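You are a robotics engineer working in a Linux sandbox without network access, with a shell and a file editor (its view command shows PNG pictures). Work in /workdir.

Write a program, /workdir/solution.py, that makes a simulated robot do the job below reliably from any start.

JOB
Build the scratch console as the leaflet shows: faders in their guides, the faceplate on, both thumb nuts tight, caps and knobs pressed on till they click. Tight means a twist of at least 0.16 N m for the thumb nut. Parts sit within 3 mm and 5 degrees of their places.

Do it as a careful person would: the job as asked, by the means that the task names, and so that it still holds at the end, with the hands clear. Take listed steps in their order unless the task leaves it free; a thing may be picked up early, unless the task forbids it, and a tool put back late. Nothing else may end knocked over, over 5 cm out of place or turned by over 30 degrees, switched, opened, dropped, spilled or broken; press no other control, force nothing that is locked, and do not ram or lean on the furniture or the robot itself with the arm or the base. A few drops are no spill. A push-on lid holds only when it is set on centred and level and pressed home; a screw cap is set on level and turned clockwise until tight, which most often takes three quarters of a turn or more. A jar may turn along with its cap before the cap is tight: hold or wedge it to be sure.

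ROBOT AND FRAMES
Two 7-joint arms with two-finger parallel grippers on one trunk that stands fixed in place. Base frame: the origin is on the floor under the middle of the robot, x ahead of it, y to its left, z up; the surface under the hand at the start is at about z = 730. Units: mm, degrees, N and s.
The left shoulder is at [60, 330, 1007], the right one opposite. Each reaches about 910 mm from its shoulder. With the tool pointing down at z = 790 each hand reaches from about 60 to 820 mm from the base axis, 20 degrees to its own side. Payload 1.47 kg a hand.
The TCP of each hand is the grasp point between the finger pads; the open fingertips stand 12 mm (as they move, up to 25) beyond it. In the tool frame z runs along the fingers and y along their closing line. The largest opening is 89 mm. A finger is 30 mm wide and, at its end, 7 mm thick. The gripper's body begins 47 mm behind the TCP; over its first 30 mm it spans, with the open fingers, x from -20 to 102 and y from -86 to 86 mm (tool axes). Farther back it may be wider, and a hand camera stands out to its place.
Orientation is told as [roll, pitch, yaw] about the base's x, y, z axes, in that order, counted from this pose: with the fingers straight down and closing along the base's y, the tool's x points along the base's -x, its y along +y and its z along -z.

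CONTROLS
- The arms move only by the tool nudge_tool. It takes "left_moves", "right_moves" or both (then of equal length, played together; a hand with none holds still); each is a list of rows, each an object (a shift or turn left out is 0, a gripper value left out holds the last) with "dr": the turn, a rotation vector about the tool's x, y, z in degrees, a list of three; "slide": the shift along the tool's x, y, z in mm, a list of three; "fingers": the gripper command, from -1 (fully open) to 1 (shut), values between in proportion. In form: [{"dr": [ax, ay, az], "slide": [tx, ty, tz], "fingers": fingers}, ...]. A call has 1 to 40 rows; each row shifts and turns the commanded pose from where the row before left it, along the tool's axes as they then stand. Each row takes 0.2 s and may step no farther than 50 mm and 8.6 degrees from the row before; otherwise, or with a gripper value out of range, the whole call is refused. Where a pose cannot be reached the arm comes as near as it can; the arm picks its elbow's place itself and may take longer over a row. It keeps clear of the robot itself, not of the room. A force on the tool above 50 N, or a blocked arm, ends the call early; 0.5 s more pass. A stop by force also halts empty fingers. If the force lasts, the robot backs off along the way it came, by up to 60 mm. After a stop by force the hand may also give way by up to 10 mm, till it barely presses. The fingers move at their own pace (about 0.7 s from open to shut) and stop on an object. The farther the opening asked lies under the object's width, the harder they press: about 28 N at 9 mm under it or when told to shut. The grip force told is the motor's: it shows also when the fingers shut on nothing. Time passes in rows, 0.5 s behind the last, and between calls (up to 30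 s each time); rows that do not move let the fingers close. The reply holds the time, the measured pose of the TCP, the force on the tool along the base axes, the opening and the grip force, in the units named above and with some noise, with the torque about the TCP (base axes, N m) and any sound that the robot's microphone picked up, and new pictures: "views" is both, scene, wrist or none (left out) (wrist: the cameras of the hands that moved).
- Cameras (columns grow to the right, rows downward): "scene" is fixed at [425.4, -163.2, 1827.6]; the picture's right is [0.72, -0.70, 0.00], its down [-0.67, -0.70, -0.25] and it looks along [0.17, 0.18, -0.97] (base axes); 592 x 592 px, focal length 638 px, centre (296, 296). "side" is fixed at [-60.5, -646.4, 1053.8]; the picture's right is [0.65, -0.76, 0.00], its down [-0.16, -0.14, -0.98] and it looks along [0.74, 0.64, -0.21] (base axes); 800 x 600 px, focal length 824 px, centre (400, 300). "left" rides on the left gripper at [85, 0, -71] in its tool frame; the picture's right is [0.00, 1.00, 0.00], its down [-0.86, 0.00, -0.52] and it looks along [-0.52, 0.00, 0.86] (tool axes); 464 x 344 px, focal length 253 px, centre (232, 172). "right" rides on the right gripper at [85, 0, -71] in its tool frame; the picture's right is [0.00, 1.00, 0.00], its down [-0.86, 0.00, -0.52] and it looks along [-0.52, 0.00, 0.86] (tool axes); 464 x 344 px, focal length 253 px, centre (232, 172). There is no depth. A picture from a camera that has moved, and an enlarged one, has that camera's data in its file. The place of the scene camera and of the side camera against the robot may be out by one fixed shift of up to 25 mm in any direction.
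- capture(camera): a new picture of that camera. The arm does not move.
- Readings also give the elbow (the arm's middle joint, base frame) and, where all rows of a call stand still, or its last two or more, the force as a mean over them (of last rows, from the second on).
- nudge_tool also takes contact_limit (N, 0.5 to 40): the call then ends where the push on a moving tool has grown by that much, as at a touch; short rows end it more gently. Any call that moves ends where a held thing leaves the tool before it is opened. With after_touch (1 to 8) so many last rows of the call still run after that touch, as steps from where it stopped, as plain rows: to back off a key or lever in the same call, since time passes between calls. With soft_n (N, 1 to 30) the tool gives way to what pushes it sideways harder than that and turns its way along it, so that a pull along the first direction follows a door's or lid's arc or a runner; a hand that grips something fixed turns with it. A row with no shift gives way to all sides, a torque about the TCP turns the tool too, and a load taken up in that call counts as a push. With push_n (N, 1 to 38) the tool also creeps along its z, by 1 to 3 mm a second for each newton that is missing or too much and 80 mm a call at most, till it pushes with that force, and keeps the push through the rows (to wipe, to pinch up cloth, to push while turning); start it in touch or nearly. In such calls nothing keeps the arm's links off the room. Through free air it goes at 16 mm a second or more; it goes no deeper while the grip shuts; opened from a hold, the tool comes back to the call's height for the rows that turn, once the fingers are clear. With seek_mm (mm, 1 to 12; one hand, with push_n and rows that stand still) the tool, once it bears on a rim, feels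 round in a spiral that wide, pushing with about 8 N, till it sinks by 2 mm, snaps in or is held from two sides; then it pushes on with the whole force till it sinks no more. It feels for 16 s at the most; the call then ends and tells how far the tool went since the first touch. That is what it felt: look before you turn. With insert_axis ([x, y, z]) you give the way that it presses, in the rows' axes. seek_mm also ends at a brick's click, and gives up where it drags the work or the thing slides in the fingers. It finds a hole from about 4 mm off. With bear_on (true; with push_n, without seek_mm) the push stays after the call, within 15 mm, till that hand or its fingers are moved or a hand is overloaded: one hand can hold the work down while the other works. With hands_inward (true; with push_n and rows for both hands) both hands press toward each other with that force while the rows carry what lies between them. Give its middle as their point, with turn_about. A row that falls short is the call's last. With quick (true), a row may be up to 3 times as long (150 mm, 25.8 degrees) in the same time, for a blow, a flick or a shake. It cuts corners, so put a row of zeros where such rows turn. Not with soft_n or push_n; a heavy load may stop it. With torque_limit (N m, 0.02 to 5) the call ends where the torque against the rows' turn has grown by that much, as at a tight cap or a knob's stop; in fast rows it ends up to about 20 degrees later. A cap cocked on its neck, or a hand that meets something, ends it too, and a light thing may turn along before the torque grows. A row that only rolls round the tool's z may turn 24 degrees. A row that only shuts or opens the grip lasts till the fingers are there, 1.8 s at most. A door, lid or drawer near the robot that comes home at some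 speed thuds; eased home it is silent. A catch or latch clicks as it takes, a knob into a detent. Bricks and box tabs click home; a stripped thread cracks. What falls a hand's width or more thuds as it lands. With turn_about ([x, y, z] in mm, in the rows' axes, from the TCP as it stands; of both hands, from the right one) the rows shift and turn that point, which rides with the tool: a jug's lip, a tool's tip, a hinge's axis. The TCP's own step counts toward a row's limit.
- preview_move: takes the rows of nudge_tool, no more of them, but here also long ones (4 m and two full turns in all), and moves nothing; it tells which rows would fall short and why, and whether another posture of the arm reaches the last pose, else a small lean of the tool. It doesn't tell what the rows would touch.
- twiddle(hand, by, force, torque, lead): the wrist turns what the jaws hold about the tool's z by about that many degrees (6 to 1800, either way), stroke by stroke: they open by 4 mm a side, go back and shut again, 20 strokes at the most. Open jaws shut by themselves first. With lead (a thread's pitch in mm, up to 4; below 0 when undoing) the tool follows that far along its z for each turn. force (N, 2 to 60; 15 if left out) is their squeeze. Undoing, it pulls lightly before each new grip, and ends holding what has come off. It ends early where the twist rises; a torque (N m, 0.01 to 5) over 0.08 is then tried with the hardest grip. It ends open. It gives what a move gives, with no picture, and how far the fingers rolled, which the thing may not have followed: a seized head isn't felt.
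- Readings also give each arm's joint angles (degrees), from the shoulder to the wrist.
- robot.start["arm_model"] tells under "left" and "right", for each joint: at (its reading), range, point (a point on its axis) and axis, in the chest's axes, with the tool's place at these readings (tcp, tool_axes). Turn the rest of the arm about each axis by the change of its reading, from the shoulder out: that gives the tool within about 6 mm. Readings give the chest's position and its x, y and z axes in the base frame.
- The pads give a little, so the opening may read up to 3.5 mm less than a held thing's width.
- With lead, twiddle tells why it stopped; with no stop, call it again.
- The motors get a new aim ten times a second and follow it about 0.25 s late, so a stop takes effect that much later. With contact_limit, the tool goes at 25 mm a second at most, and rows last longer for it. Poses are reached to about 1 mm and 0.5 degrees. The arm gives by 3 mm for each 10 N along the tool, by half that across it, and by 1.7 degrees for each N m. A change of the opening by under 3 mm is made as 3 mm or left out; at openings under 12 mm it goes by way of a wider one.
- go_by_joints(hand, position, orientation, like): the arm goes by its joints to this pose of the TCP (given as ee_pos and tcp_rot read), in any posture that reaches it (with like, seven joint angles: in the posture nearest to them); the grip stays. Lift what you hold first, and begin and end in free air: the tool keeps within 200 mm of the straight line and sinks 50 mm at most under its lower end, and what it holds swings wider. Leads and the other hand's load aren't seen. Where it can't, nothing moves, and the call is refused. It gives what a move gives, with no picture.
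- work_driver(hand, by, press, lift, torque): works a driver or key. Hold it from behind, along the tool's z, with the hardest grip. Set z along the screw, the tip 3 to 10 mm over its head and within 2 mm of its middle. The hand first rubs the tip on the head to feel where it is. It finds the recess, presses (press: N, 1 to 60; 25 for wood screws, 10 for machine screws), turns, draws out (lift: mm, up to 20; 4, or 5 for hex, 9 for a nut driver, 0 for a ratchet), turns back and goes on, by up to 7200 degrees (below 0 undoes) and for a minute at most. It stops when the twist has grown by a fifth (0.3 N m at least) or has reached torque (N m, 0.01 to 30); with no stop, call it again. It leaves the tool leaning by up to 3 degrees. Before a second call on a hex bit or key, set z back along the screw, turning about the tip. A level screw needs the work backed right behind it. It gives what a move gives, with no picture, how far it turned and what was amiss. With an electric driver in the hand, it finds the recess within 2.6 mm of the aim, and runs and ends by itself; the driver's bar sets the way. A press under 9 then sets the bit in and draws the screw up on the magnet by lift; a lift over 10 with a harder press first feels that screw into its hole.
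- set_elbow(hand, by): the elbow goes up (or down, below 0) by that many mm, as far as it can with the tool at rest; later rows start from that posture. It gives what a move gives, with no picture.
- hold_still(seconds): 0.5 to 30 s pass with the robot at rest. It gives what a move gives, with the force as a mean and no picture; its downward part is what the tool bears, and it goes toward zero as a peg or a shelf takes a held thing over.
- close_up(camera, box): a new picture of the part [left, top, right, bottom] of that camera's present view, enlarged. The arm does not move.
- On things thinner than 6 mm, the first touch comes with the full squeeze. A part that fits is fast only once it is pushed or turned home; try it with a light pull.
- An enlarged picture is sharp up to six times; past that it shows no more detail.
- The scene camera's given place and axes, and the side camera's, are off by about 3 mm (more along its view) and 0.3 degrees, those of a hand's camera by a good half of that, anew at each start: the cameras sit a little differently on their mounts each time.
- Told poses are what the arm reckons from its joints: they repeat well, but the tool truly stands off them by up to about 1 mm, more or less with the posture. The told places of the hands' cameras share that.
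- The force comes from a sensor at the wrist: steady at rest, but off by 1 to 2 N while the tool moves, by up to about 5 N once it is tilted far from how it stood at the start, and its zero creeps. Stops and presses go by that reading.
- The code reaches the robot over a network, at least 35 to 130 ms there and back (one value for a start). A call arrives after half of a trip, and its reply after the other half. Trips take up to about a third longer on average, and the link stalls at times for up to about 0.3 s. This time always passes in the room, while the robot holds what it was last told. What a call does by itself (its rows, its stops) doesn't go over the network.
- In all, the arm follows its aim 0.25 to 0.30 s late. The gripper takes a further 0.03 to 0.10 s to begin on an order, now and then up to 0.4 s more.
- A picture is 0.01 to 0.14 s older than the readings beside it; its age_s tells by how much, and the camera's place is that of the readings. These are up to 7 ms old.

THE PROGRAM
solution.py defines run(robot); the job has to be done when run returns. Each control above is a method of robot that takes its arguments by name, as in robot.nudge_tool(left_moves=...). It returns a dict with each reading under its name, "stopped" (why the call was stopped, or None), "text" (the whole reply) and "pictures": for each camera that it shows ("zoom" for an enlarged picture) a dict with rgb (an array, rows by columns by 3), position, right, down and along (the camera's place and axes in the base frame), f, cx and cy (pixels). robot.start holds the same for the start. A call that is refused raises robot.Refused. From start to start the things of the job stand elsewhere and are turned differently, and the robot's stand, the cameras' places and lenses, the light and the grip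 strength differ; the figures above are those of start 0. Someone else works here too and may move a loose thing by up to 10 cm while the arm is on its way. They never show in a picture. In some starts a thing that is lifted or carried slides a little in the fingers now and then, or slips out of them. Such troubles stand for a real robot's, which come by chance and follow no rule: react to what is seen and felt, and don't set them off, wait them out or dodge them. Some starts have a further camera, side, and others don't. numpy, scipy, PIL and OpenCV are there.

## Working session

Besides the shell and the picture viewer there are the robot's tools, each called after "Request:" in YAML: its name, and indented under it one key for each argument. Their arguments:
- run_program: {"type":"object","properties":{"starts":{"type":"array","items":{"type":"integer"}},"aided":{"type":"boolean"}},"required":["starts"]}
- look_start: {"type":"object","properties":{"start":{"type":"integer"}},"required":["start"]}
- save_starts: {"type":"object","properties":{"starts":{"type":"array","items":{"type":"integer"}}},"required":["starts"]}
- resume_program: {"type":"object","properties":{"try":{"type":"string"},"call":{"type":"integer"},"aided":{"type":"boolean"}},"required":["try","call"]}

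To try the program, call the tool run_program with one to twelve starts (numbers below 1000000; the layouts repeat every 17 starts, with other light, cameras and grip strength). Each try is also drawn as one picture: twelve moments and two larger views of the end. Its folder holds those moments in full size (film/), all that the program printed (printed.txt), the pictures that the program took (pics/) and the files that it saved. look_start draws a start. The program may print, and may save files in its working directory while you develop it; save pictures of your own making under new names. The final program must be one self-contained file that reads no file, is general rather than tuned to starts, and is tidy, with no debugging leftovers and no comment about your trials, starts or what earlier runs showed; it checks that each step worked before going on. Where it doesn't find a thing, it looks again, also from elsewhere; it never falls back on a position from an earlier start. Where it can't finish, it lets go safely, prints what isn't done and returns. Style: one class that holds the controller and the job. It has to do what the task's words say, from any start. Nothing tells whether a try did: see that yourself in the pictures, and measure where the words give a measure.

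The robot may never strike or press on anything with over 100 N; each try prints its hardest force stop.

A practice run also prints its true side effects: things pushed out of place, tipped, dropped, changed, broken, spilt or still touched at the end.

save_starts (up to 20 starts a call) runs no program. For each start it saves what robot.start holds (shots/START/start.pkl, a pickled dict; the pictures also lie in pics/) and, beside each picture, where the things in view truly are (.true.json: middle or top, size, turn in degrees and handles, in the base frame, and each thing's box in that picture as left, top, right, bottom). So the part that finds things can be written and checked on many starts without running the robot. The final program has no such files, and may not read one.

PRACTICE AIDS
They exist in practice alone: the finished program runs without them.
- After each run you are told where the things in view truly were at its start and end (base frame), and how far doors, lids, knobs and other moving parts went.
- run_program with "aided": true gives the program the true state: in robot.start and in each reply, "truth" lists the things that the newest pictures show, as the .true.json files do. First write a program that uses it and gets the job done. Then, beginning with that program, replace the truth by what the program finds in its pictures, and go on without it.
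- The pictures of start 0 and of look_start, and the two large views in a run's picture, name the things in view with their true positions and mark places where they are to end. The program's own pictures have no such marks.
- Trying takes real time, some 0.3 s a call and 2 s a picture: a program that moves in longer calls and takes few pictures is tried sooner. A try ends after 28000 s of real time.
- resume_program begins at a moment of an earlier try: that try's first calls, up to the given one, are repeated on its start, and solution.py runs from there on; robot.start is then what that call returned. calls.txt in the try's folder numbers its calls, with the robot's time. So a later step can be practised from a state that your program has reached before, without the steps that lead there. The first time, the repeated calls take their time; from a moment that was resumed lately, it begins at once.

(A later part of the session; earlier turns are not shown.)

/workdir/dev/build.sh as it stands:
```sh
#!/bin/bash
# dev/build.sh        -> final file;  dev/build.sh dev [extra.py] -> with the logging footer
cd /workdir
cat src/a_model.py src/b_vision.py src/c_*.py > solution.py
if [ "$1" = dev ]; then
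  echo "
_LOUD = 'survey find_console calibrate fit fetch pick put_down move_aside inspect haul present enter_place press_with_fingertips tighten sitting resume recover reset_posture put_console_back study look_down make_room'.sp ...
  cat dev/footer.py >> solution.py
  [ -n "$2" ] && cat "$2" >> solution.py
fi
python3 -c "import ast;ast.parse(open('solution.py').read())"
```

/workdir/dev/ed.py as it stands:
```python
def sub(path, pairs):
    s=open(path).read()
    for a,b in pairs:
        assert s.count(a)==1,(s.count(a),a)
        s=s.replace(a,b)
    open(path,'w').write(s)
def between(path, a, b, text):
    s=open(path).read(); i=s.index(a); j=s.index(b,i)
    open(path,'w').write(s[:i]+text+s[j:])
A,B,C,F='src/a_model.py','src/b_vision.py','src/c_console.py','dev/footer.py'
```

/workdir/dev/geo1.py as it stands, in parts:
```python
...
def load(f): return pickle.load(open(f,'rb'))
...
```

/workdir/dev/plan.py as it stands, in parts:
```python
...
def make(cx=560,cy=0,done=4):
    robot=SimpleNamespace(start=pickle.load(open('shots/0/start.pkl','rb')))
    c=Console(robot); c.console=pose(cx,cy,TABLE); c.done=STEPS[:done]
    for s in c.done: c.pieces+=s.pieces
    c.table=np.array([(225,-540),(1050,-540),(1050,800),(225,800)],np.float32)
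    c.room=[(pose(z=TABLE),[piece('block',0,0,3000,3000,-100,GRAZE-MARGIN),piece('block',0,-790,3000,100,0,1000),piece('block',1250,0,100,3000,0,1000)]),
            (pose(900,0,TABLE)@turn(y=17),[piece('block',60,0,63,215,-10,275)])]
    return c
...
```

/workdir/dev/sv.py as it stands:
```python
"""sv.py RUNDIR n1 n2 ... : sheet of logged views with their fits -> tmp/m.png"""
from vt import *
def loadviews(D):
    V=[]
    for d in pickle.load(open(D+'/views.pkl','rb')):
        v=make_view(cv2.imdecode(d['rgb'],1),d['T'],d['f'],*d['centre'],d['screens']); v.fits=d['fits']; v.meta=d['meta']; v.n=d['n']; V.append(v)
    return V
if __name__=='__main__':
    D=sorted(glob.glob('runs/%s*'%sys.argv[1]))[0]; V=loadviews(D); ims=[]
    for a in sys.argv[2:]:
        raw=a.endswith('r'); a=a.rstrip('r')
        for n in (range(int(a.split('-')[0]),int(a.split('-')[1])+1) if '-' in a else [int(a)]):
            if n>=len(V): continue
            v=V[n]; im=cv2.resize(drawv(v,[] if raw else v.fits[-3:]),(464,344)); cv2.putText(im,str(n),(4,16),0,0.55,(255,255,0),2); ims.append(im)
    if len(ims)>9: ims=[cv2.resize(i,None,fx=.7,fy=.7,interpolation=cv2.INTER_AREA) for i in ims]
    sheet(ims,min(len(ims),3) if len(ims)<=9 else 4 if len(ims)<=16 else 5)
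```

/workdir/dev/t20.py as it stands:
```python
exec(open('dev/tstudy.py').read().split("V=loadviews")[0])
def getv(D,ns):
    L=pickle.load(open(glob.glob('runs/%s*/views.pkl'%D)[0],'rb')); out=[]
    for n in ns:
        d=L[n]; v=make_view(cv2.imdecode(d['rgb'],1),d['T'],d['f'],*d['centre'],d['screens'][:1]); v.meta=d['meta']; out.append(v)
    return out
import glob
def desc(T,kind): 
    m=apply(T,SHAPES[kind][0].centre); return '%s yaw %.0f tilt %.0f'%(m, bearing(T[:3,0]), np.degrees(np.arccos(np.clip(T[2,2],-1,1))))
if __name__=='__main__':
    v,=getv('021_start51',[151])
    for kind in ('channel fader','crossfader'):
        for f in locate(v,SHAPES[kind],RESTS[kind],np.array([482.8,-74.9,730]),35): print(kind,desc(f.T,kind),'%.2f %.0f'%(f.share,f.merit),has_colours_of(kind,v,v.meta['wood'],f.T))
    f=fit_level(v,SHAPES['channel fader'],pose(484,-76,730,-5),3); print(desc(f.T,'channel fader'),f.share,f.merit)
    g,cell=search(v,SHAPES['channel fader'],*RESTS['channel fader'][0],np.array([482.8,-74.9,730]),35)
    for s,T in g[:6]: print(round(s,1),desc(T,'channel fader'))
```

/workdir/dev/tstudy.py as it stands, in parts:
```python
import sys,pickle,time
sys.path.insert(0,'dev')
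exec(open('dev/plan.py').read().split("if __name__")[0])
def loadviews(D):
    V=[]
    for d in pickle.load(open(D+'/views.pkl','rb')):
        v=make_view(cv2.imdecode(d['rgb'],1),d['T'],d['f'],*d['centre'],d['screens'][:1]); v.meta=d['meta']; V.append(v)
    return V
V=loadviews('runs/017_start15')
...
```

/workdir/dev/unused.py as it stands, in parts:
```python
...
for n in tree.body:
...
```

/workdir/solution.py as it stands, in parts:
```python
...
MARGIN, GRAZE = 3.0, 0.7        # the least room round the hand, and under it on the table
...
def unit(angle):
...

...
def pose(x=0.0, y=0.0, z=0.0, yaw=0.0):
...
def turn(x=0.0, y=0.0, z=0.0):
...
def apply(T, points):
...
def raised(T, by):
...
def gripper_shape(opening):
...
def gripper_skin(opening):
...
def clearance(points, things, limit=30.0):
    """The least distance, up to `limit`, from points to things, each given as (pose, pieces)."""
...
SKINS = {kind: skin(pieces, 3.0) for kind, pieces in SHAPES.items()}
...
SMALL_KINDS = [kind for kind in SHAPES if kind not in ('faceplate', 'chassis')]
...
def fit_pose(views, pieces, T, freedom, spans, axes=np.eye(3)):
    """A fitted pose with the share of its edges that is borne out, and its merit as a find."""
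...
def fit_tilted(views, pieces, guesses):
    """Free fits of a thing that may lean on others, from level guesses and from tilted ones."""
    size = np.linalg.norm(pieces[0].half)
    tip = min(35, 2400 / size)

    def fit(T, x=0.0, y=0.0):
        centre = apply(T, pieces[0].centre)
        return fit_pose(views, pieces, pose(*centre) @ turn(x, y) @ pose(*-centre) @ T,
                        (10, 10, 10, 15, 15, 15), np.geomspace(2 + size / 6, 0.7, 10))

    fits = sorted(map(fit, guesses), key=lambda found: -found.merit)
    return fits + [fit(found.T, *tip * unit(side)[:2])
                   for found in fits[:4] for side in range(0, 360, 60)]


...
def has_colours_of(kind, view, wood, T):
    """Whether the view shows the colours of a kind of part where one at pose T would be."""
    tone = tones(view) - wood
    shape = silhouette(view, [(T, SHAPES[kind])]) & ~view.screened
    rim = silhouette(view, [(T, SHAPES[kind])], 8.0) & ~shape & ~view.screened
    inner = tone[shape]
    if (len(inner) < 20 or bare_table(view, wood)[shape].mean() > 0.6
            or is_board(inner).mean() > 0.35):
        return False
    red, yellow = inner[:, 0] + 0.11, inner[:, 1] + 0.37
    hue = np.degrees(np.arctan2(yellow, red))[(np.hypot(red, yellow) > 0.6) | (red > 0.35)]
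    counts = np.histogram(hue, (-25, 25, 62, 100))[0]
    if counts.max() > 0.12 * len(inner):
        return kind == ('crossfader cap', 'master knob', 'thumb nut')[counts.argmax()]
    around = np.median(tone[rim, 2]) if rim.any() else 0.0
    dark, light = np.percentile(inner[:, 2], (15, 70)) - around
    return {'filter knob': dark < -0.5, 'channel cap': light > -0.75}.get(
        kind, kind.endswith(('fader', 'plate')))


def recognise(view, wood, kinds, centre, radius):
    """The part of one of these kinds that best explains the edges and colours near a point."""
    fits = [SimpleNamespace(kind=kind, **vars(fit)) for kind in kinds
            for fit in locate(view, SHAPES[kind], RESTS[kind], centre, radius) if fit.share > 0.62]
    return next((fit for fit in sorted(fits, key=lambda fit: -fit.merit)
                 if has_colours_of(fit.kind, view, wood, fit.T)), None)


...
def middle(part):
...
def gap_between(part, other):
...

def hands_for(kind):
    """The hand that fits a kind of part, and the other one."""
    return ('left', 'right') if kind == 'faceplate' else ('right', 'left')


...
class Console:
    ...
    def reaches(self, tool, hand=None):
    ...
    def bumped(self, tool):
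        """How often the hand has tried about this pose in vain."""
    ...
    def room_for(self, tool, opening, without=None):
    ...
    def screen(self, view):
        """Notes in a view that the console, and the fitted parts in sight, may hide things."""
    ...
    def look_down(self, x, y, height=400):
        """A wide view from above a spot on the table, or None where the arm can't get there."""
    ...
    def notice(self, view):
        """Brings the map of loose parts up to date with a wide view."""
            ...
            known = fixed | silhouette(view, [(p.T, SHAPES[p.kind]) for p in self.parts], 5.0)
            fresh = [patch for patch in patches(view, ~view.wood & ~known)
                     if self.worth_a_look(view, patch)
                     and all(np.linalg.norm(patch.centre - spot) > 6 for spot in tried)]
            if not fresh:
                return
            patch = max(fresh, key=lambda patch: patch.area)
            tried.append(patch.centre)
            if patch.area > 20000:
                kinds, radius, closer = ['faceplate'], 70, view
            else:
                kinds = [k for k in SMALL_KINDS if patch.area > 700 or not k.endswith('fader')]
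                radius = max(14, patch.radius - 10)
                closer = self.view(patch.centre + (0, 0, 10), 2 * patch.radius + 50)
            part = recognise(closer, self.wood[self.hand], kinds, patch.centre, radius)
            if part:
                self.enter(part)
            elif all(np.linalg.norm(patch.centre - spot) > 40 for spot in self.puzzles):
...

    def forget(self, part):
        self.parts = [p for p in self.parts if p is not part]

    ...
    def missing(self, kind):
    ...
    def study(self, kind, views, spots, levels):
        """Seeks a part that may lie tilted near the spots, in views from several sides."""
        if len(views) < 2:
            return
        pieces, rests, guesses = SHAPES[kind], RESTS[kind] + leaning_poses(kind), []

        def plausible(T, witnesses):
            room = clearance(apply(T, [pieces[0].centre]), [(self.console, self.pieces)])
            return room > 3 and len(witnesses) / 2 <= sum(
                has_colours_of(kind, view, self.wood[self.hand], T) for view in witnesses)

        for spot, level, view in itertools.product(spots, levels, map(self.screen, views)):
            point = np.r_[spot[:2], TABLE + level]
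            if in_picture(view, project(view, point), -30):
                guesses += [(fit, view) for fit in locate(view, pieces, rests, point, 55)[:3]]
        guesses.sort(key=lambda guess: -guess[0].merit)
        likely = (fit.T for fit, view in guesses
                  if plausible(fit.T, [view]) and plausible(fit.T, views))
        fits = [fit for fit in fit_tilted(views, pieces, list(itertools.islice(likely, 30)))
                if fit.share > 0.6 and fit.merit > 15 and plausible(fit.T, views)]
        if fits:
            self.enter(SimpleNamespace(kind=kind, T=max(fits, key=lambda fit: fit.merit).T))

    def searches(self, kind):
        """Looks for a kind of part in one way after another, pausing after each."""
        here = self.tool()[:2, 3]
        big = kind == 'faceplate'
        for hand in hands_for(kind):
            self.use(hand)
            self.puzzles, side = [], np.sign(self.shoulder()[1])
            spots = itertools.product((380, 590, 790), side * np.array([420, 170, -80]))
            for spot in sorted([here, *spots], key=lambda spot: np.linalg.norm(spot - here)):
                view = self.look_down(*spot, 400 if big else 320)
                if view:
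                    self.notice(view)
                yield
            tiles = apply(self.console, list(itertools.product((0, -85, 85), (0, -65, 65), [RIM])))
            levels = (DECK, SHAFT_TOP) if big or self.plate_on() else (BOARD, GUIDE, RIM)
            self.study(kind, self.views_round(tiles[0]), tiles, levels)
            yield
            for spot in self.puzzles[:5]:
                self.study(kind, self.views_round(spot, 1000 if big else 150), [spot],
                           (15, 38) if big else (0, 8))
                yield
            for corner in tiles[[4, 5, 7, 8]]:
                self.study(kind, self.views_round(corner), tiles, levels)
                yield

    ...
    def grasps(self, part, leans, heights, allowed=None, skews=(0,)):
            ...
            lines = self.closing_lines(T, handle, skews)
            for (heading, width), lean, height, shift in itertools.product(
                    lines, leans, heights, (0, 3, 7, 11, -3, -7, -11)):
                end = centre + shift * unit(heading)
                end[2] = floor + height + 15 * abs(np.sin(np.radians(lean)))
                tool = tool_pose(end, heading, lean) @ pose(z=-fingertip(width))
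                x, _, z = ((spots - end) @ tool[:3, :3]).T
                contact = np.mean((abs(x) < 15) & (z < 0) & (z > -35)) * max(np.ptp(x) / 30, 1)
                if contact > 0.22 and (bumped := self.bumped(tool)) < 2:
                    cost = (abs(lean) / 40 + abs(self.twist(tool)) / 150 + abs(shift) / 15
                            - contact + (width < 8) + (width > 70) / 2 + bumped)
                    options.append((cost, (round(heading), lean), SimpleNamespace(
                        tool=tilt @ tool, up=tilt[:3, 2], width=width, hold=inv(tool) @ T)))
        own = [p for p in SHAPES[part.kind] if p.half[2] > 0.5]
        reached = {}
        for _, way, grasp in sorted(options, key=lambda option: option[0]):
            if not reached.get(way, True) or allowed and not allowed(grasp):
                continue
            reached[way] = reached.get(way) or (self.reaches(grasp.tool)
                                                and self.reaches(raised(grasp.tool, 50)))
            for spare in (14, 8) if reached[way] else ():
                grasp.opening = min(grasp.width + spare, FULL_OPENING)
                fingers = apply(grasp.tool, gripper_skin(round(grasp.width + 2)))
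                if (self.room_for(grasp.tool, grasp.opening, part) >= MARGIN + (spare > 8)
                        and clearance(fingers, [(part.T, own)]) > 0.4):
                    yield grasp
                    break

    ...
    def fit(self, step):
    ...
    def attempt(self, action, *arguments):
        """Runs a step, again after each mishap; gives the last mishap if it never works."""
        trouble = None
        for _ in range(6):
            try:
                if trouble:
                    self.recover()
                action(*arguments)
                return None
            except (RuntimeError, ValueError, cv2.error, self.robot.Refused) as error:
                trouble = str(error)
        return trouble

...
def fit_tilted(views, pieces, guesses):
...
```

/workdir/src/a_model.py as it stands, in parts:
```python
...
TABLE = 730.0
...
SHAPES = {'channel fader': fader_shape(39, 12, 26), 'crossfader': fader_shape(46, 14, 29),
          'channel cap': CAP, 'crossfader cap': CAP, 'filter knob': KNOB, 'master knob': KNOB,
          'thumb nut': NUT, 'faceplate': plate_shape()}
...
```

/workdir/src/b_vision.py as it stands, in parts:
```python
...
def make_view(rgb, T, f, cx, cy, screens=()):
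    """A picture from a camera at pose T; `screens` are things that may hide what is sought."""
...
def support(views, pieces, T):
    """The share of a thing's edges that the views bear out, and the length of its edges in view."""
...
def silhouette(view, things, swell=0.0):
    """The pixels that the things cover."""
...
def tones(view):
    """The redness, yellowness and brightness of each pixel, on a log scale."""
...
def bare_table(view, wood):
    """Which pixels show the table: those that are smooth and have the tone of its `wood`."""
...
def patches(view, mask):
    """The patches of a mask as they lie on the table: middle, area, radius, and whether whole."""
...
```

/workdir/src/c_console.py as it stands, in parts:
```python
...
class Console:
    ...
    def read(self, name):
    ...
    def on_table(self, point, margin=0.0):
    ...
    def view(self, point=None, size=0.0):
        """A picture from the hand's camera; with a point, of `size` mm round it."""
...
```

```bash
cd /workdir; python3 dev/sv.py 021_start56 63 69 79 80 81 82 84 86 96; L=runs/021_start56/log.txt; tail -32 $L | grep -v "locate\|support\|look_down" | cut -c1-190; L=runs/021_start57/log.txt; n=$(grep -n "make_room" $L | head -1 | cut -d: -f1); head -$n $L | grep -v "locate\|support\|look_down\|travel\|tilted\|grip " | cut -c1-150 | tail -50
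```

```text
      pick -> True 
      feel <523.8 -222.8 779.1 x111 t45> 5 11 -> False @<523.7 -223.0 778.7 x111 t45> F[-0.3  0.7 -1.1] o22.5 t552
      put_down <464.1 -430.0 764.9 x17 t45> 
        travel <464.1 -430.0 794.9 x17 t45> @<464.6 -430.8 794.1 x17 t45> F[ 0.   0.8 -0.7] o22.0 t557 [ -32    5   12  151  116   28 -148]
        check_hold -> True 
        feel <464.1 -430.0 769.9 x17 t45> 5 -> False @<464.3 -429.7 770.1 x17 t45> F[ 0.   0.9 -0.7] o22.0 t560
        feel <464.1 -430.0 764.9 x17 t45> 2 3 -> False @<464.3 -429.5 765.4 x17 t45> F[-0.1  0.8 -0.7] o22.0 t561
        grip 36.00 -> None @<464.0 -429.8 765.1 x18 t45> F[-0.1  0.8 -0.1] o36.0 t562
    find -> crossfader<478.5 -413.7 743.7 x-73 t90> 
    fitting_grasp -> None 
    move_aside crossfader<478.5 -413.7 743.7 x-73 t90> 
      moving_plan -> (grasp(<494.6 -465.1 756.9 x107 t60> w6 o14),<476.1 -412.4 783.9 x107 t30>) 
      pick crossfader<478.5 -413.7 743.7 x-73 t90> grasp(<494.6 -465.1 756.9 x107 t60> w6 o14) 
        grip 14.00 -> None @<464.2 -430.4 814.4 x18 t45> F[-0.1  0.7 -0.2] o14.0 t566
        travel <494.6 -465.1 806.9 x107 t60> @<494.6 -465.2 806.9 x108 t60> F[-0.3  0.8 -0.3] o14.0 t570 [ -40   48    8   86   28   98 -150]
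        inspect crossfader<478.5 -413.7 743.7 x-73 t90> 
          recognise view111 [ 481.8 -424.2  730. ] 15 -> crossfader<478.9 -413.2 743.1 x-72 t90> 0.94/126
        inspect -> True 
        feel <495.4 -464.5 764.3 x108 t60> 5.00 -> False @<495.5 -464.5 764.8 x108 t60> F[-0.3  0.8 -0.2] o14.0 t573
        feel <495.4 -464.5 756.3 x108 t60> 3 -> False @<495.3 -464.6 755.9 x108 t60> F[-0.3  0.7 -0.2] o14.0 t575
        grip 0 -> None @<495.3 -464.6 755.9 x108 t60> F[-0.4  0.7 -0.2] o6.0 t576
      pick -> True 
      feel <495.3 -464.6 770.9 x108 t60> 5 11 -> False @<495.4 -464.6 770.1 x108 t60> F[-0.3  0.8 -1. ] o6.0 t578
      put_down <476.3 -413.0 784.0 x107 t30> 
          DROP crossfader 3 16
          grip 0 -> None @<509.9 -425.5 831.1 x108 t45> F[-0.2  0.6 -0.3] o0.0 t581
        !! travel RuntimeError('the held thing left the tool (dev)') @<509.9 -425.5 831.1 x108 t45> F[-0.2  0.6 -0.3] o0.0 t581 [-34.2, 32.6, 8.7, 100.5, 26.4, 81.6, -145.6]
recover 
  grip 8.00 -> None @<509.9 -425.5 831.1 x108 t45> F[-0.2  0.7 -0.4] o8.0 t582
travel <436.0 -466.9 1000.0 x-20> @<436.7 -466.7 999.7 x-20> F[-0.2  0.5 -0.1] o8.0 t588 [-23 -14   3 127   1  68  -1]
survey 
  swing <435.9 466.9 1000.0 x20> @<436.1 466.9 1000.0 x20> F[-0.4  0.2 -0.1] o88.8 t4 [-17 -14  -3 127  -1  68   1]
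  swing <435.9 -466.7 1000.0 x-20> @<435.7 -466.2 999.6 x-20> F[0.3 0.  0. ] o88.8 t7 [-20 -14   0 127   0  68   0]
  find_console 
  recognise view1 [585.8 631.7 730. ] 70 -> None
  recognise view1 [633.7 249.5 730. ] 70 -> faceplate<635.9 246.2 727.4 x109> 0.94/613
  recognise view3 [ 558.6 -265.1  730. ] 14 -> filter knob<558.3 -267.4 730.0 x0> 0.95/86
  recognise view4 [ 557.2 -215.6  730. ] 14 -> channel cap<566.4 -212.7 736.1 x-155 t90> 0.95/64
  recognise view7 [ 715.6 -526.6  730. ] 41 -> crossfader<714.8 -527.7 730.9 x159> 0.90/183
  recognise view9 [ 725.8 -327.7  730. ] 38 -> channel fader<726.7 -325.9 731.1 x135> 0.94/178
  recognise view10 [ 570.6 -323.4  730. ] 14 -> thumb nut<571.4 -321.3 730.0 x0> 0.91/68
  recognise view11 [ 578.3 -367.6  730. ] 14 -> thumb nut<578.9 -366.2 730.0 x0> 0.81/52
  recognise view12 [ 504.7 -490.3  730. ] 14 -> filter knob<505.3 -491.5 730.0 x-0> 0.95/92
  recognise view13 [ 469.8 -415.   730. ] 14 -> crossfader cap<472.1 -426.0 736.1 x99 t90> 0.98/55
calibrate 
  seat [ 0.4 -1.6  2.1] [-0.06, 0.03, 0.05]
  recognise view21 [ 390.3 -299.2  730. ] 14 -> channel cap<392.0 -310.2 736.1 x97 t90> 1.00/72
  recognise view27 [ 677.1 -455.3  730. ] 34 -> channel fader<676.4 -455.2 730.5 x164> 0.97/175
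find -> channel fader<676.4 -455.2 730.5 x164> 0.97/175 cpu4.0
      reset_posture 
        swing <519.7 -191.9 990.0 x17> @<520.0 -191.3 989.8 x16> F[0.4 0.1 0.3] o19.5 t126 [ -1   1  18 112   0  67   0]
      reset_posture 
        swing <439.8 -36.3 990.0 x38> @<439.7 -36.4 990.2 x38> F[-0.2  0.   0.3] o19.5 t139 [ 34   1   4 112   0  67   0]
  recognise view38 [763.8 -71.  730. ] 19 -> channel cap<736.8 -92.0 736.1 x0 t90> 0.64/20
  study master knob (view39,view40,view41,view42) array (43.20,54.30,66.00) 
  study master knob (view43,view44,view45,view46) array (43.20,54.30,66.00) 
  study master knob (view47,view48,view49,view50) array (43.20,54.30,66.00) 
  study master knob (view51,view52,view53,view54) array (43.20,54.30,66.00) 
  study master knob (view55,view56,view57,view58) array (43.20,54.30,66.00) 
  recognise view61 [ 340.1 -178.7  730. ] 14 -> master knob<338.6 -179.7 730.0 x-0> 0.95/85
find -> master knob<338.6 -179.7 730.0 x-0> 0.95/85 cpu184.7
fit channel fader 
  move_aside channel cap<736.8 -92.0 736.1 x0 t90> 0.64/20 ((<630.2 -50.2 730.1 x0>,(ns))) 
    moving_plan -> None 
    moving_plan -> None 
    make_room channel cap<736.8 -92.0 736.1 x0 t90> 0.64/20 
```

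View /workdir/tmp/m.png

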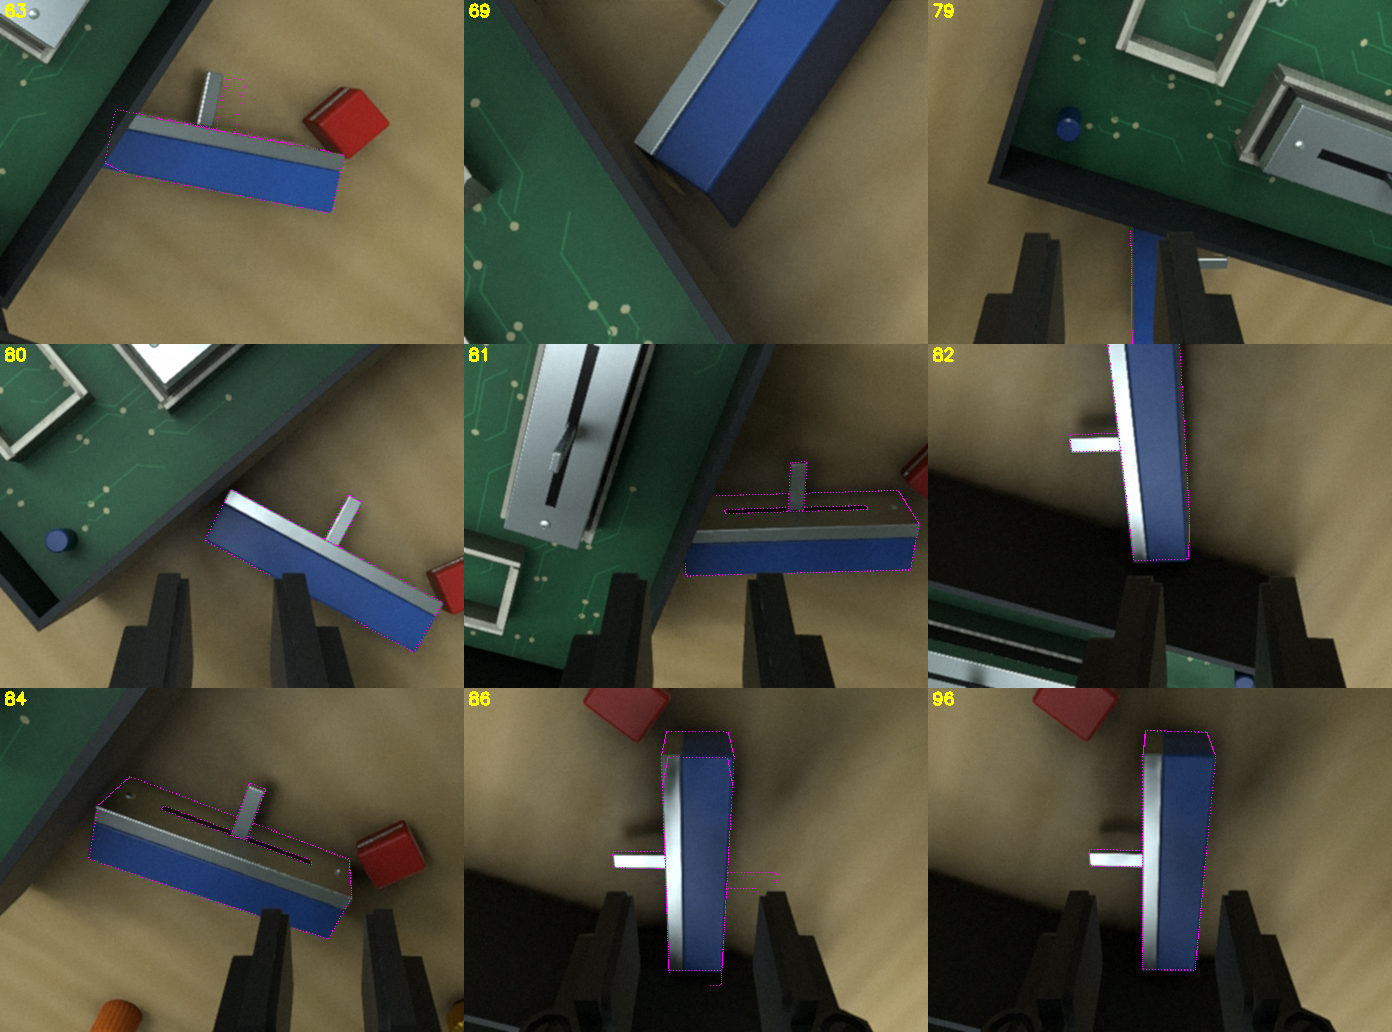

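```bash
cd /workdir; L=runs/021_start57/log.txt; grep -n "look_down\|recognise" $L | head -64 | cut -c1-120 | awk '{$1="";print}' | tr '\n' ';'; python3 dev/sv.py 021_start57 2r 8r 18r 19r 20r 22r 23r 24r 37r 38 59r 60r
```

```text
 look_down 620 0; look_down -> view0; look_down 580 340; look_down -> view1; recognise view1 [585.8 631.7 730. ] 70 -> None; recognise view1 [633.7 249.5 730. ] 70 -> faceplate<635.9 246.2 727.4 x109> 0.94/613; look_down 430 30; look_down -> view2; recognise view3 [ 558.6 -265.1 730. ] 14 -> filter knob<558.3 -267.4 730.0 x0> 0.95/86; recognise view4 [ 557.2 -215.6 730. ] 14 -> channel cap<566.4 -212.7 736.1 x-155 t90> 0.95/64; look_down 740 30; look_down -> view5; look_down 740 -340; look_down -> view6; recognise view7 [ 715.6 -526.6 730. ] 41 -> crossfader<714.8 -527.7 730.9 x159> 0.90/183; look_down 430 -340; look_down -> view8; recognise view9 [ 725.8 -327.7 730. ] 38 -> channel fader<726.7 -325.9 731.1 x135> 0.94/178; recognise view10 [ 570.6 -323.4 730. ] 14 -> thumb nut<571.4 -321.3 730.0 x0> 0.91/68; recognise view11 [ 578.3 -367.6 730. ] 14 -> thumb nut<578.9 -366.2 730.0 x0> 0.81/52; recognise view12 [ 504.7 -490.3 730. ] 14 -> filter knob<505.3 -491.5 730.0 x-0> 0.95/92; recognise view13 [ 469.8 -415. 730. ] 14 -> crossfader cap<472.1 -426.0 736.1 x99 t90> 0.98/55; look_down 578.50 -124.00 320; look_down -> view18; look_down 590 -170.00 320; look_down -> view19; look_down 380 -170.00 320; look_down -> view20; recognise view21 [ 390.3 -299.2 730. ] 14 -> channel cap<392.0 -310.2 736.1 x97 t90> 1.00/72; look_down 590 80.00 320; look_down -> view22; look_down 790 -170.00 320; look_down -> view23; look_down 380 80.00 320; look_down -> view24; look_down 790 80.00 320; look_down -> view25; look_down 590 -420.00 320; look_down -> view26;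 recognise view27 [ 677.1 -455.3 730. ] 34 -> channel fader<676.4 -455.2 730.5 x164> 0.97/175; look_down 551.60 -414.20 320; look_down -> view28; look_down 590 -420.00 320; look_down -> view29; look_down 380 -420.00 320; look_down -> view30; look_down 790 -420.00 320; look_down -> view31; look_down 590 -170.00 320; look_down -> view32; look_down 380 -170.00 320; look_down -> view33; look_down 790 -170.00 320; look_down -> view34; look_down 590 80.00 320; look_down -> view35; look_down 380 80.00 320; look_down -> view36; look_down 790 80.00 320; look_down -> view37; recognise view38 [763.8 -71. 730. ] 19 -> channel cap<736.8 -92.0 736.1 x0 t90> 0.64/20; look_down 551.60 -414.20 320; look_down -> view59; look_down 590 -80.00 320;
```

View /workdir/tmp/m.png

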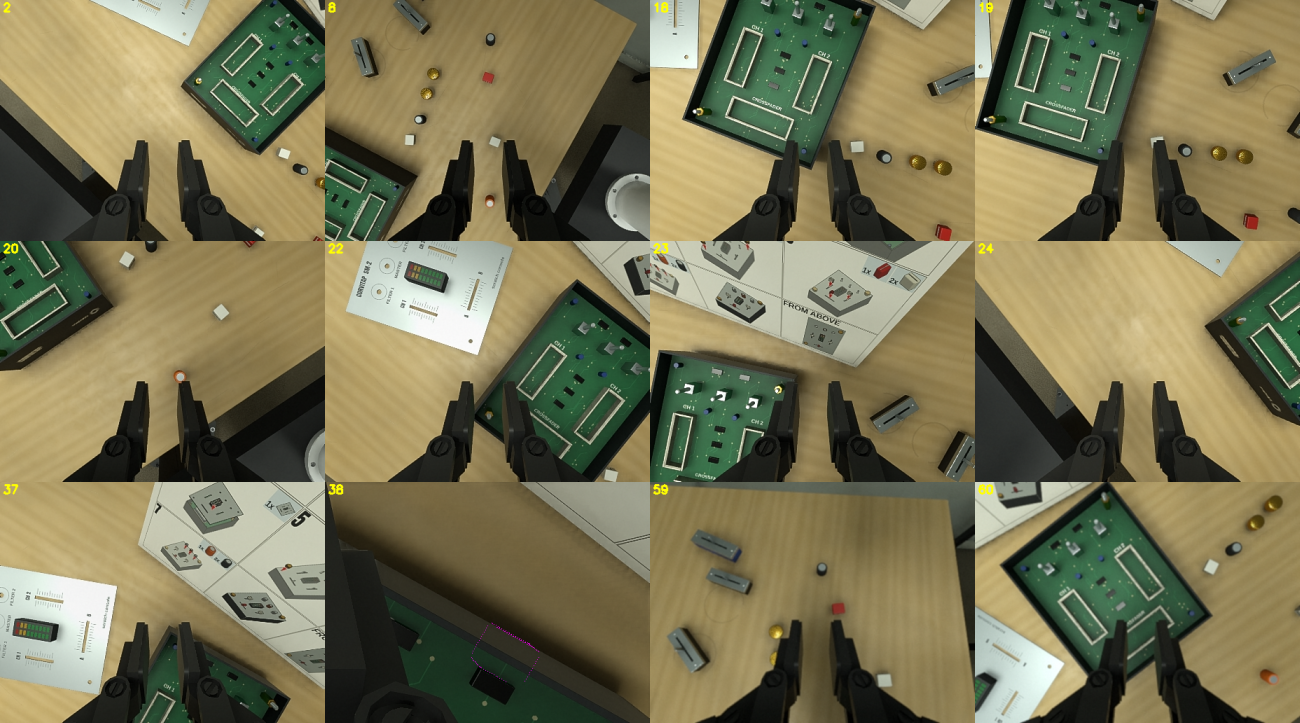

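```bash
cd /workdir; cat > dev/t21.py <<'EOF'
__name__='x'
exec(open('dev/t20.py').read())
for D in sorted(glob.glob('runs/021_*'))[1:]:
    L=pickle.load(open(D+'/views.pkl','rb')); log=open(D+'/log.txt').read()
    import re
    ns=[int(n) for n in re.findall(r'look_down -> view(\d+)',log)]
    out=[]
    for n in ns:
        d=L[n]; m=d['meta']
        if m['table'] is None or m['wood'] is None: continue
        v=make_view(cv2.imdecode(d['rgb'],1),d['T'],d['f'],*d['centre'],d['screens'][:1])
        c=make(done=m['done']); c.console=m['console']; c.table=m['table']; c.room=m['room']
        parts=L[n+1]['meta']['parts'] if n+1<len(L) else m['parts']
        w=bare_table(v,m['wood'])
        known=v.screened|silhouette(v,c.room[1:]+[(c.console,c.pieces)]+[(T,SHAPES[k]) for k,T in parts+m['parts']],5.0)
        for p in patches(v,~w&~known):
            slant=np.linalg.norm(p.centre[:2]-v.T[:2,3])/(v.T[2,3]-TABLE)
            if not p.whole and 150<p.area<7000 and p.radius<90 and slant<0.9 and c.on_table(p.centre):
                out.append('v%d(%.0f,%.0f a%.0f r%.0f e%.0f)'%(n,*p.centre[:2],p.area,p.radius,cv2.pointPolygonTest(c.table,(float(p.centre[0]),float(p.centre[1])),True)))
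    print(D,len(ns),' '.join(out))
EOF
python3 dev/t21.py
```

```text
runs/021_start52 86 v20(440,-45 a299 r14 e150) v37(505,-112 a1871 r43 e216) v38(505,-96 a1642 r30 e215) v65(600,290 a5925 r89 e296) v67(692,315 a2828 r49 e201) v68(734,226 a6707 r79 e177) v158(557,-216 a314 r12 e268) v159(559,-221 a151 r8 e271) v221(482,-193 a525 r15 e193)
runs/021_start53 112 v20(452,-227 a203 r22 e264) v46(963,-356 a690 r34 e32) v62(553,-473 a761 r31 e207) v65(561,-496 a2168 r42 e184) v71(967,-356 a710 r34 e28) v107(963,-357 a921 r37 e32) v138(430,-32 a391 r33 e242) v140(640,87 a3188 r81 e330) v165(432,-489 a337 r16 e190) v198(717,-81 a250 r28 e264) v204(967,-356 a829 r36 e28) v231(966,-356 a834 r36 e29) v250(965,-356 a762 r35 e30) v368(719,-79 a270 r31 e263) v373(964,-356 a885 r35 e31) v388(717,-60 a463 r51 e264) v392(967,-356 a848 r37 e28)
runs/021_start54 79 v18(428,-33 a569 r17 e192) v19(429,-36 a684 r17 e193) v34(241,85 a4441 r60 e5) v55(240,84 a4563 r60 e4) v66(680,-147 a2633 r42 e295) v113(616,205 a3155 r83 e304) v138(689,-15 a532 r26 e267) v139(698,86 a265 r13 e243) v216(240,83 a4601 r60 e4) v225(239,82 a4615 r60 e3) v287(532,-314 a727 r20 e296) v325(561,-186 a350 r14 e325) v326(561,-185 a483 r14 e325)
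runs/021_start56 26 v66(560,-164 a225 r18 e368)
runs/021_start57 65 v19(657,-439 a632 r24 e241) v20(339,-179 a260 r12 e99) v31(972,-249 a2471 r53 e19) v33(339,-178 a282 r13 e99) v59(530,-349 a401 r41 e290) v94(240,71 a4844 r64 e0) v94(663,-270 a1136 r47 e328) v103(242,67 a4316 r62 e2) v126(733,96 a521 r25 e205) v127(658,183 a4360 r73 e266) v127(682,68 a4368 r72 e260) v129(493,179 a1900 r40 e253) v222(970,-250 a2938 r57 e22) v264(584,-274 a186 r15 e344)
```

```bash
cd /workdir; cat > dev/t22.py <<'EOF'
__name__='x'
exec(open('dev/t20.py').read())
import collections
out=collections.defaultdict(list)
for D in sorted(glob.glob('runs/021_*')+glob.glob('runs/019_*')+glob.glob('runs/018_*')):
    for d in pickle.load(open(D+'/views.pkl','rb')):
        if not d['fits'] or d['meta']['wood'] is None: continue
        T,pieces=d['fits'][-1]
        kind={38.7:'channel fader',45.7:'crossfader',6.1:'channel cap',10.4:'filter knob',125.0:'faceplate'}.get(round(pieces[0].half[0],1))
        if not kind or pieces[0].role!='solid' or len(d['fits'])>8: continue
        v=make_view(cv2.imdecode(d['rgb'],1),d['T'],d['f'],*d['centre'],d['screens'][:1])
        sh,ln=support([v],pieces,T)
        if sh<.75 or ln<100: continue
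        inner=(tones(v)-d['meta']['wood'])[silhouette(v,[(T,SHAPES[kind])])&~v.screened]
        if len(inner)<20: continue
        y=inner[:,1]+.37
        out[kind,kind.endswith('fader') and T[2,2]<.8].append([(y<t).mean() for t in (-.25,-.35,-.45)])
np.set_printoptions(precision=2)
for k,a in sorted(out.items()): print(k,len(a)); print(np.percentile(np.array(a),(0,5,50,95,100),axis=0).T)
EOF
python3 dev/t22.py
```

```text
('channel cap', False) 343
[[0. 0. 0. 0. 0.]
 [0. 0. 0. 0. 0.]
 [0. 0. 0. 0. 0.]]
('channel fader', np.False_) 212
[[0. 0. 0. 0. 0.]
 [0. 0. 0. 0. 0.]
 [0. 0. 0. 0. 0.]]
('channel fader', np.True_) 32
[[0. 0. 0. 0. 0.]
 [0. 0. 0. 0. 0.]
 [0. 0. 0. 0. 0.]]
('crossfader', np.False_) 89
[[0.   0.   0.02 0.18 0.23]
 [0.   0.   0.   0.13 0.22]
 [0.   0.   0.   0.07 0.08]]
('crossfader', np.True_) 9
[[0.33 0.34 0.6  0.67 0.68]
 [0.17 0.18 0.33 0.52 0.56]
 [0.   0.   0.15 0.43 0.5 ]]
('faceplate', False) 80
[[0. 0. 0. 0. 0.]
 [0. 0. 0. 0. 0.]
 [0. 0. 0. 0. 0.]]
('filter knob', False) 302
[[0. 0. 0. 0. 0.]
 [0. 0. 0. 0. 0.]
 [0. 0. 0. 0. 0.]]
```

```bash
cd /workdir; python3 - <<'EOF'
import sys; sys.path.insert(0,'dev')
from ed import *
sub(B,[('''    if counts.max() > 0.12 * len(inner):
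        return kind == ('crossfader cap', 'master knob', 'thumb nut')[counts.argmax()]
''','''    counts = np.r_[np.histogram(hue, (-25, 25, 62, 100))[0], (yellow < -0.25).sum()]
    if counts.max() > 0.12 * len(inner):
        return kind == ('crossfader cap', 'master knob', 'thumb nut', 'crossfader')[counts.argmax()]
'''),
('''    counts = np.histogram(hue, (-25, 25, 62, 100))[0]
''',''),
('''    return {'filter knob': dark < -0.5, 'channel cap': light > -0.75}.get(
        kind, kind.endswith(('fader', 'plate')))
''','''    return {'filter knob': dark < -0.5, 'channel cap': light > -0.75, 'crossfader': T[2, 2] > 0.8,
            'channel fader': True, 'faceplate': True}.get(kind, False)
'''),
('''def recognise(view, wood, kinds, centre, radius):
    """The part of one of these kinds that best explains the edges and colours near a point."""
''','''def recognise(view, wood, kinds, centre, radius, wanted=()):
    """The part of one of these kinds that best explains the edges and colours near a point.

    The `wanted` kinds get the benefit of the doubt.
    """
'''),
('''    return next((fit for fit in sorted(fits, key=lambda fit: -fit.merit)
                 if has_colours_of(fit.kind, view, wood, fit.T)), None)
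''','''    fits.sort(key=lambda fit: -fit.merit * (1.25 if fit.kind in wanted else 1))
    return next((fit for fit in fits if has_colours_of(fit.kind, view, wood, fit.T)), None)
'''),
('''    def fit(T, x=0.0, y=0.0):
        centre = apply(T, pieces[0].centre)
        return fit_pose(views, pieces, pose(*centre) @ turn(x, y) @ pose(*-centre) @ T,
                        (10, 10, 10, 15, 15, 15), np.geomspace(2 + size / 6, 0.7, 10))

    fits = sorted(map(fit, guesses), key=lambda found: -found.merit)
    return fits + [fit(found.T, *tip * unit(side)[:2])
                   for found in fits[:4] for side in range(0, 360, 60)]
''','''    def fit(T, change=(0, 0, 0)):
        centre = apply(T, pieces[0].centre)
        return fit_pose(views, pieces, pose(*centre) @ turn(*change) @ pose(*-centre) @ T,
                        (10, 10, 10, 15, 15, 15), np.geomspace(2 + size / 6, 0.7, 10))

    fits = sorted(map(fit, guesses), key=lambda found: -found.merit)
    fits += [fit(found.T, tip * unit(side)) for found in fits[:4] for side in range(0, 360, 60)]
    fits.sort(key=lambda found: -found.merit)
    return fits + [fit(found.T, roll * found.T[:3, 0]) for found in fits[:4]
                   for roll in range(45, 360, 45)]
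'''),
('''    """Free fits of a thing that may lean on others, from level guesses and from tilted ones."""''',
 '''    """Free fits of a thing that may lean on others: from guesses, then tipped, then rolled."""''')])
between(C,"            if patch.area > 20000:\n                kinds, radius, closer","    def forget(self, part):",'''            part = self.identify(view, patch)
            if part:
                self.enter(part)
            elif all(np.linalg.norm(patch.centre - spot) > 40 for spot in self.puzzles):
                self.puzzles.append(patch.centre)

    def worth_a_look(self, view, patch):
        slant = np.linalg.norm(patch.centre[:2] - view.T[:2, 3]) / (view.T[2, 3] - TABLE)
        mapped = self.table is not None
        if mapped and not self.on_table(patch.centre):
            return False
        if patch.area > 20000:
            return (self.missing('faceplate') and patch.area < 90000 and slant < 1
                    and (self.hand == 'left' or mapped))
        return ((patch.whole or mapped and self.on_table(patch.centre, 45))
                and 150 < patch.area < 7000 and patch.radius < 90 and slant < 0.9)

    def identify(self, view, patch):
        """The part that makes a patch in a wide view, or None."""
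        if patch.area > 20000:
            kinds, radius = ['faceplate'], 70
        elif patch.whole:
            kinds = [k for k in SMALL_KINDS if patch.area > 700 or not k.endswith('fader')]
            radius = max(14, patch.radius - 10)
            view = self.screen(self.view(patch.centre + (0, 0, 10), 2 * patch.radius + 50))
        else:
            return None
        part = recognise(view, self.wood[self.hand], kinds, patch.centre, radius,
                         list(filter(self.missing, kinds)))
        return part if part and self.outside_console(middle(part)) else None

    def outside_console(self, point):
        return clearance(point[None], [(self.console, self.pieces)]) > 3

    def enter(self, part):
        """Puts a part on the map in place of any that would overlap it."""
        part.sure = False
        self.parts = [p for p in self.parts if gap_between(part, p) > -2
                      and np.linalg.norm(middle(p) - middle(part)) > 10] + [part]
        self.puzzles = [spot for spot in self.puzzles
                        if clearance(spot[None], [(part.T, SHAPES[part.kind])]) > 8]

''')
sub(C,[('''            room = clearance(apply(T, [pieces[0].centre]), [(self.console, self.pieces)])
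            return room > 3 and len(witnesses) / 2 <= sum(
''','''            return self.outside_console(apply(T, pieces[0].centre)) and len(witnesses) / 2 <= sum(
'''),
('''        fits = [fit for fit in fit_tilted(views, pieces, list(itertools.islice(likely, 30)))
                if fit.share > 0.6 and fit.merit > 15 and plausible(fit.T, views)]
''','''        enough = 3 * np.linalg.norm(pieces[0].half)
        fits = [fit for fit in fit_tilted(views, pieces, list(itertools.islice(likely, 30)))
                if fit.share > 0.6 and fit.merit > enough and plausible(fit.T, views)]
'''),
('''        big = kind == 'faceplate'
        for hand in hands_for(kind):
''','''        big = kind == 'faceplate'

        def glances(spots):
            for spot in spots:
                view = self.look_down(*spot[:2], 400 if big else 320)
                if view:
                    self.notice(view)
                yield

        for hand in hands_for(kind):
'''),
('''            for spot in sorted([here, *spots], key=lambda spot: np.linalg.norm(spot - here)):
                view = self.look_down(*spot, 400 if big else 320)
                if view:
                    self.notice(view)
                yield
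''','''            yield from glances(sorted([here, *spots], key=lambda spot: np.linalg.norm(spot - here)))
            yield from glances(self.puzzles[:8])
'''),
('''                if contact > 0.22 and (bumped := self.bumped(tool)) < 2:''','''                if contact > 0.22 and (bumped := self.bumped(tilt @ tool)) < 2:'''),
('''            reached[way] = reached.get(way) or (self.reaches(grasp.tool)
                                                and self.reaches(raised(grasp.tool, 50)))
''','''            reached[way] = reached.get(way) or (self.reaches(grasp.tool)
                                                and self.reaches(pose(*50 * grasp.up) @ grasp.tool))
'''),
('''                fingers = apply(grasp.tool, gripper_skin(round(grasp.width + 2)))
                if (self.room_for(grasp.tool, grasp.opening, part) >= MARGIN + (spare > 8)
                        and clearance(fingers, [(part.T, own)]) > 0.4):
''','''                if (self.room_for(grasp.tool, grasp.opening, part) >= MARGIN + (spare > 8)
                        and fits_between_fingers(part, grasp)):
'''),
('''        own = [p for p in SHAPES[part.kind] if p.half[2] > 0.5]
''',''),
('''def hands_for(kind):''','''def fits_between_fingers(part, grasp):
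    opening = round(grasp.width + 2)
    own = [p for p in SHAPES[part.kind] if p.half[2] > 0.5]
    return 0.4 < min(
        clearance(apply(grasp.tool, gripper_skin(opening)), [(part.T, own)]),
        clearance(apply(part.T, SKINS[part.kind]), [(grasp.tool, gripper_shape(opening))]))


def hands_for(kind):'''),
("        for _ in range(6):\n            try:","        for _ in range(9):\n            try:")])
EOF
dev/build.sh; awk 'length>100{print FILENAME": "FNR": "length}' solution.py; python3 dev/unused.py | head -3; sed -n 26,40p dev/plan.py; (for k in "channel fader" crossfader; do python3 dev/plan.py "$k" 120; done > tmp/p1.txt 2>&1 &  for k in "thumb nut" "channel cap" "filter knob"; do python3 dev/plan.py "$k" 100; done > tmp/p2.txt 2>&1; wait); tail -n 20 tmp/p1.txt tmp/p2.txt | cut -c1-200
```

```text
unused def run
unused def __init__
["            print(f'Stopped: {trouble}. Not fitted:',", "            print('The console is built, but could not be slid back to where it stood.')", "            print('The console is built.')"]
        g,goal=plan; part.T=goal@g.hold; part.T=levelling(part.kind,part.T,middle(part))@part.T; part.T=raised(part.T,TABLE-underside(part))
        trace.append(c.hand[0]+'%.0f'%part.T[2,2])
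    return trace,False
if __name__=='__main__':
    rng=np.random.default_rng(); c=make(*map(int,sys.argv[3:])); kind=sys.argv[1]; step=next(s for s in STEPS if s.kind==kind)
    n=0; t0=time.time(); import collections; cnt=collections.Counter()
    while n<int(sys.argv[2]):
        k=rng.integers(len(RESTS[kind])); x,y=(rng.uniform(240,880),rng.uniform(-530,350)) if rng.random()<0.3 else c.console[:2,3]+rng.uniform(-1,1,2)*(175,150)
        on=abs(x-c.console[0,3])<115 and abs(y-c.console[1,3])<90
        z=TABLE+(DECK if c.plate_on() else rng.choice([BOARD,GUIDE]))*on
        part=SimpleNamespace(kind=kind,T=pose(x,y,z,rng.uniform(0,360))@RESTS[kind][k][0])
        if clearance(apply(part.T,SKINS[kind]),c.obstacles()[1:])<-0.01: continue
        n+=1; c.parts=[part]; C0=c.console; tr,ok=solve(c,part,step); c.console=C0; cnt[len(tr) if ok else 'fail']+=1
        if not ok or len(tr)>4 or 'haul' in str(tr): print('FAIL' if not ok else 'long',k,round(x),round(y),round(z-TABLE),tr)
    print(kind,cnt,'%.1fs each'%((time.time()-t0)/n))
==> tmp/p1.txt <==
long 1 723 -67 0 ['haul[-80.   0.]', 'r0', 'r1']
channel fader Counter({1: 45, 2: 44, 0: 28, 3: 3}) 0.4s each
long 1 723 -18 0 ['haul[-80.   0.]', 'r0', 'r1']
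FAIL 1 863 24 0 []
long 1 721 56 0 ['haul[-80.   0.]', 'r0', 'r1']
long 1 724 27 0 ['haul[-80.   0.]', 'r0', 'r1']
crossfader Counter({2: 38, 1: 38, 0: 32, 3: 11, 'fail': 1}) 0.4s each

==> tmp/p2.txt <==
FAIL 3 843 -134 0 []
thumb nut Counter({2: 46, 0: 21, 1: 21, 3: 11, 'fail': 1}) 0.6s each
long 3 653 111 0 ['haul[ -0. -95.]', 'r0', 'r1']
long 2 726 -19 0 ['haul[-80.   0.]', 'r0', 'r1']
long 2 723 50 0 ['haul[-80.   0.]', 'r0', 'r1']
long 2 731 36 0 ['haul[-65.   0.]', 'r1']
long 3 712 36 0 ['haul[-80.   0.]', 'r0', 'r1']
channel cap Counter({2: 40, 1: 25, 3: 21, 0: 13, 4: 1}) 0.5s each
long 0 698 -27 0 ['haul[-95.   0.]', 'r1']
long 1 699 -20 0 ['haul[-95.   0.]', 'r0', 'r1']
long 0 696 19 0 ['haul[-110.    0.]', 'r1']
filter knob Counter({2: 53, 1: 18, 0: 16, 3: 13}) 0.5s each
```

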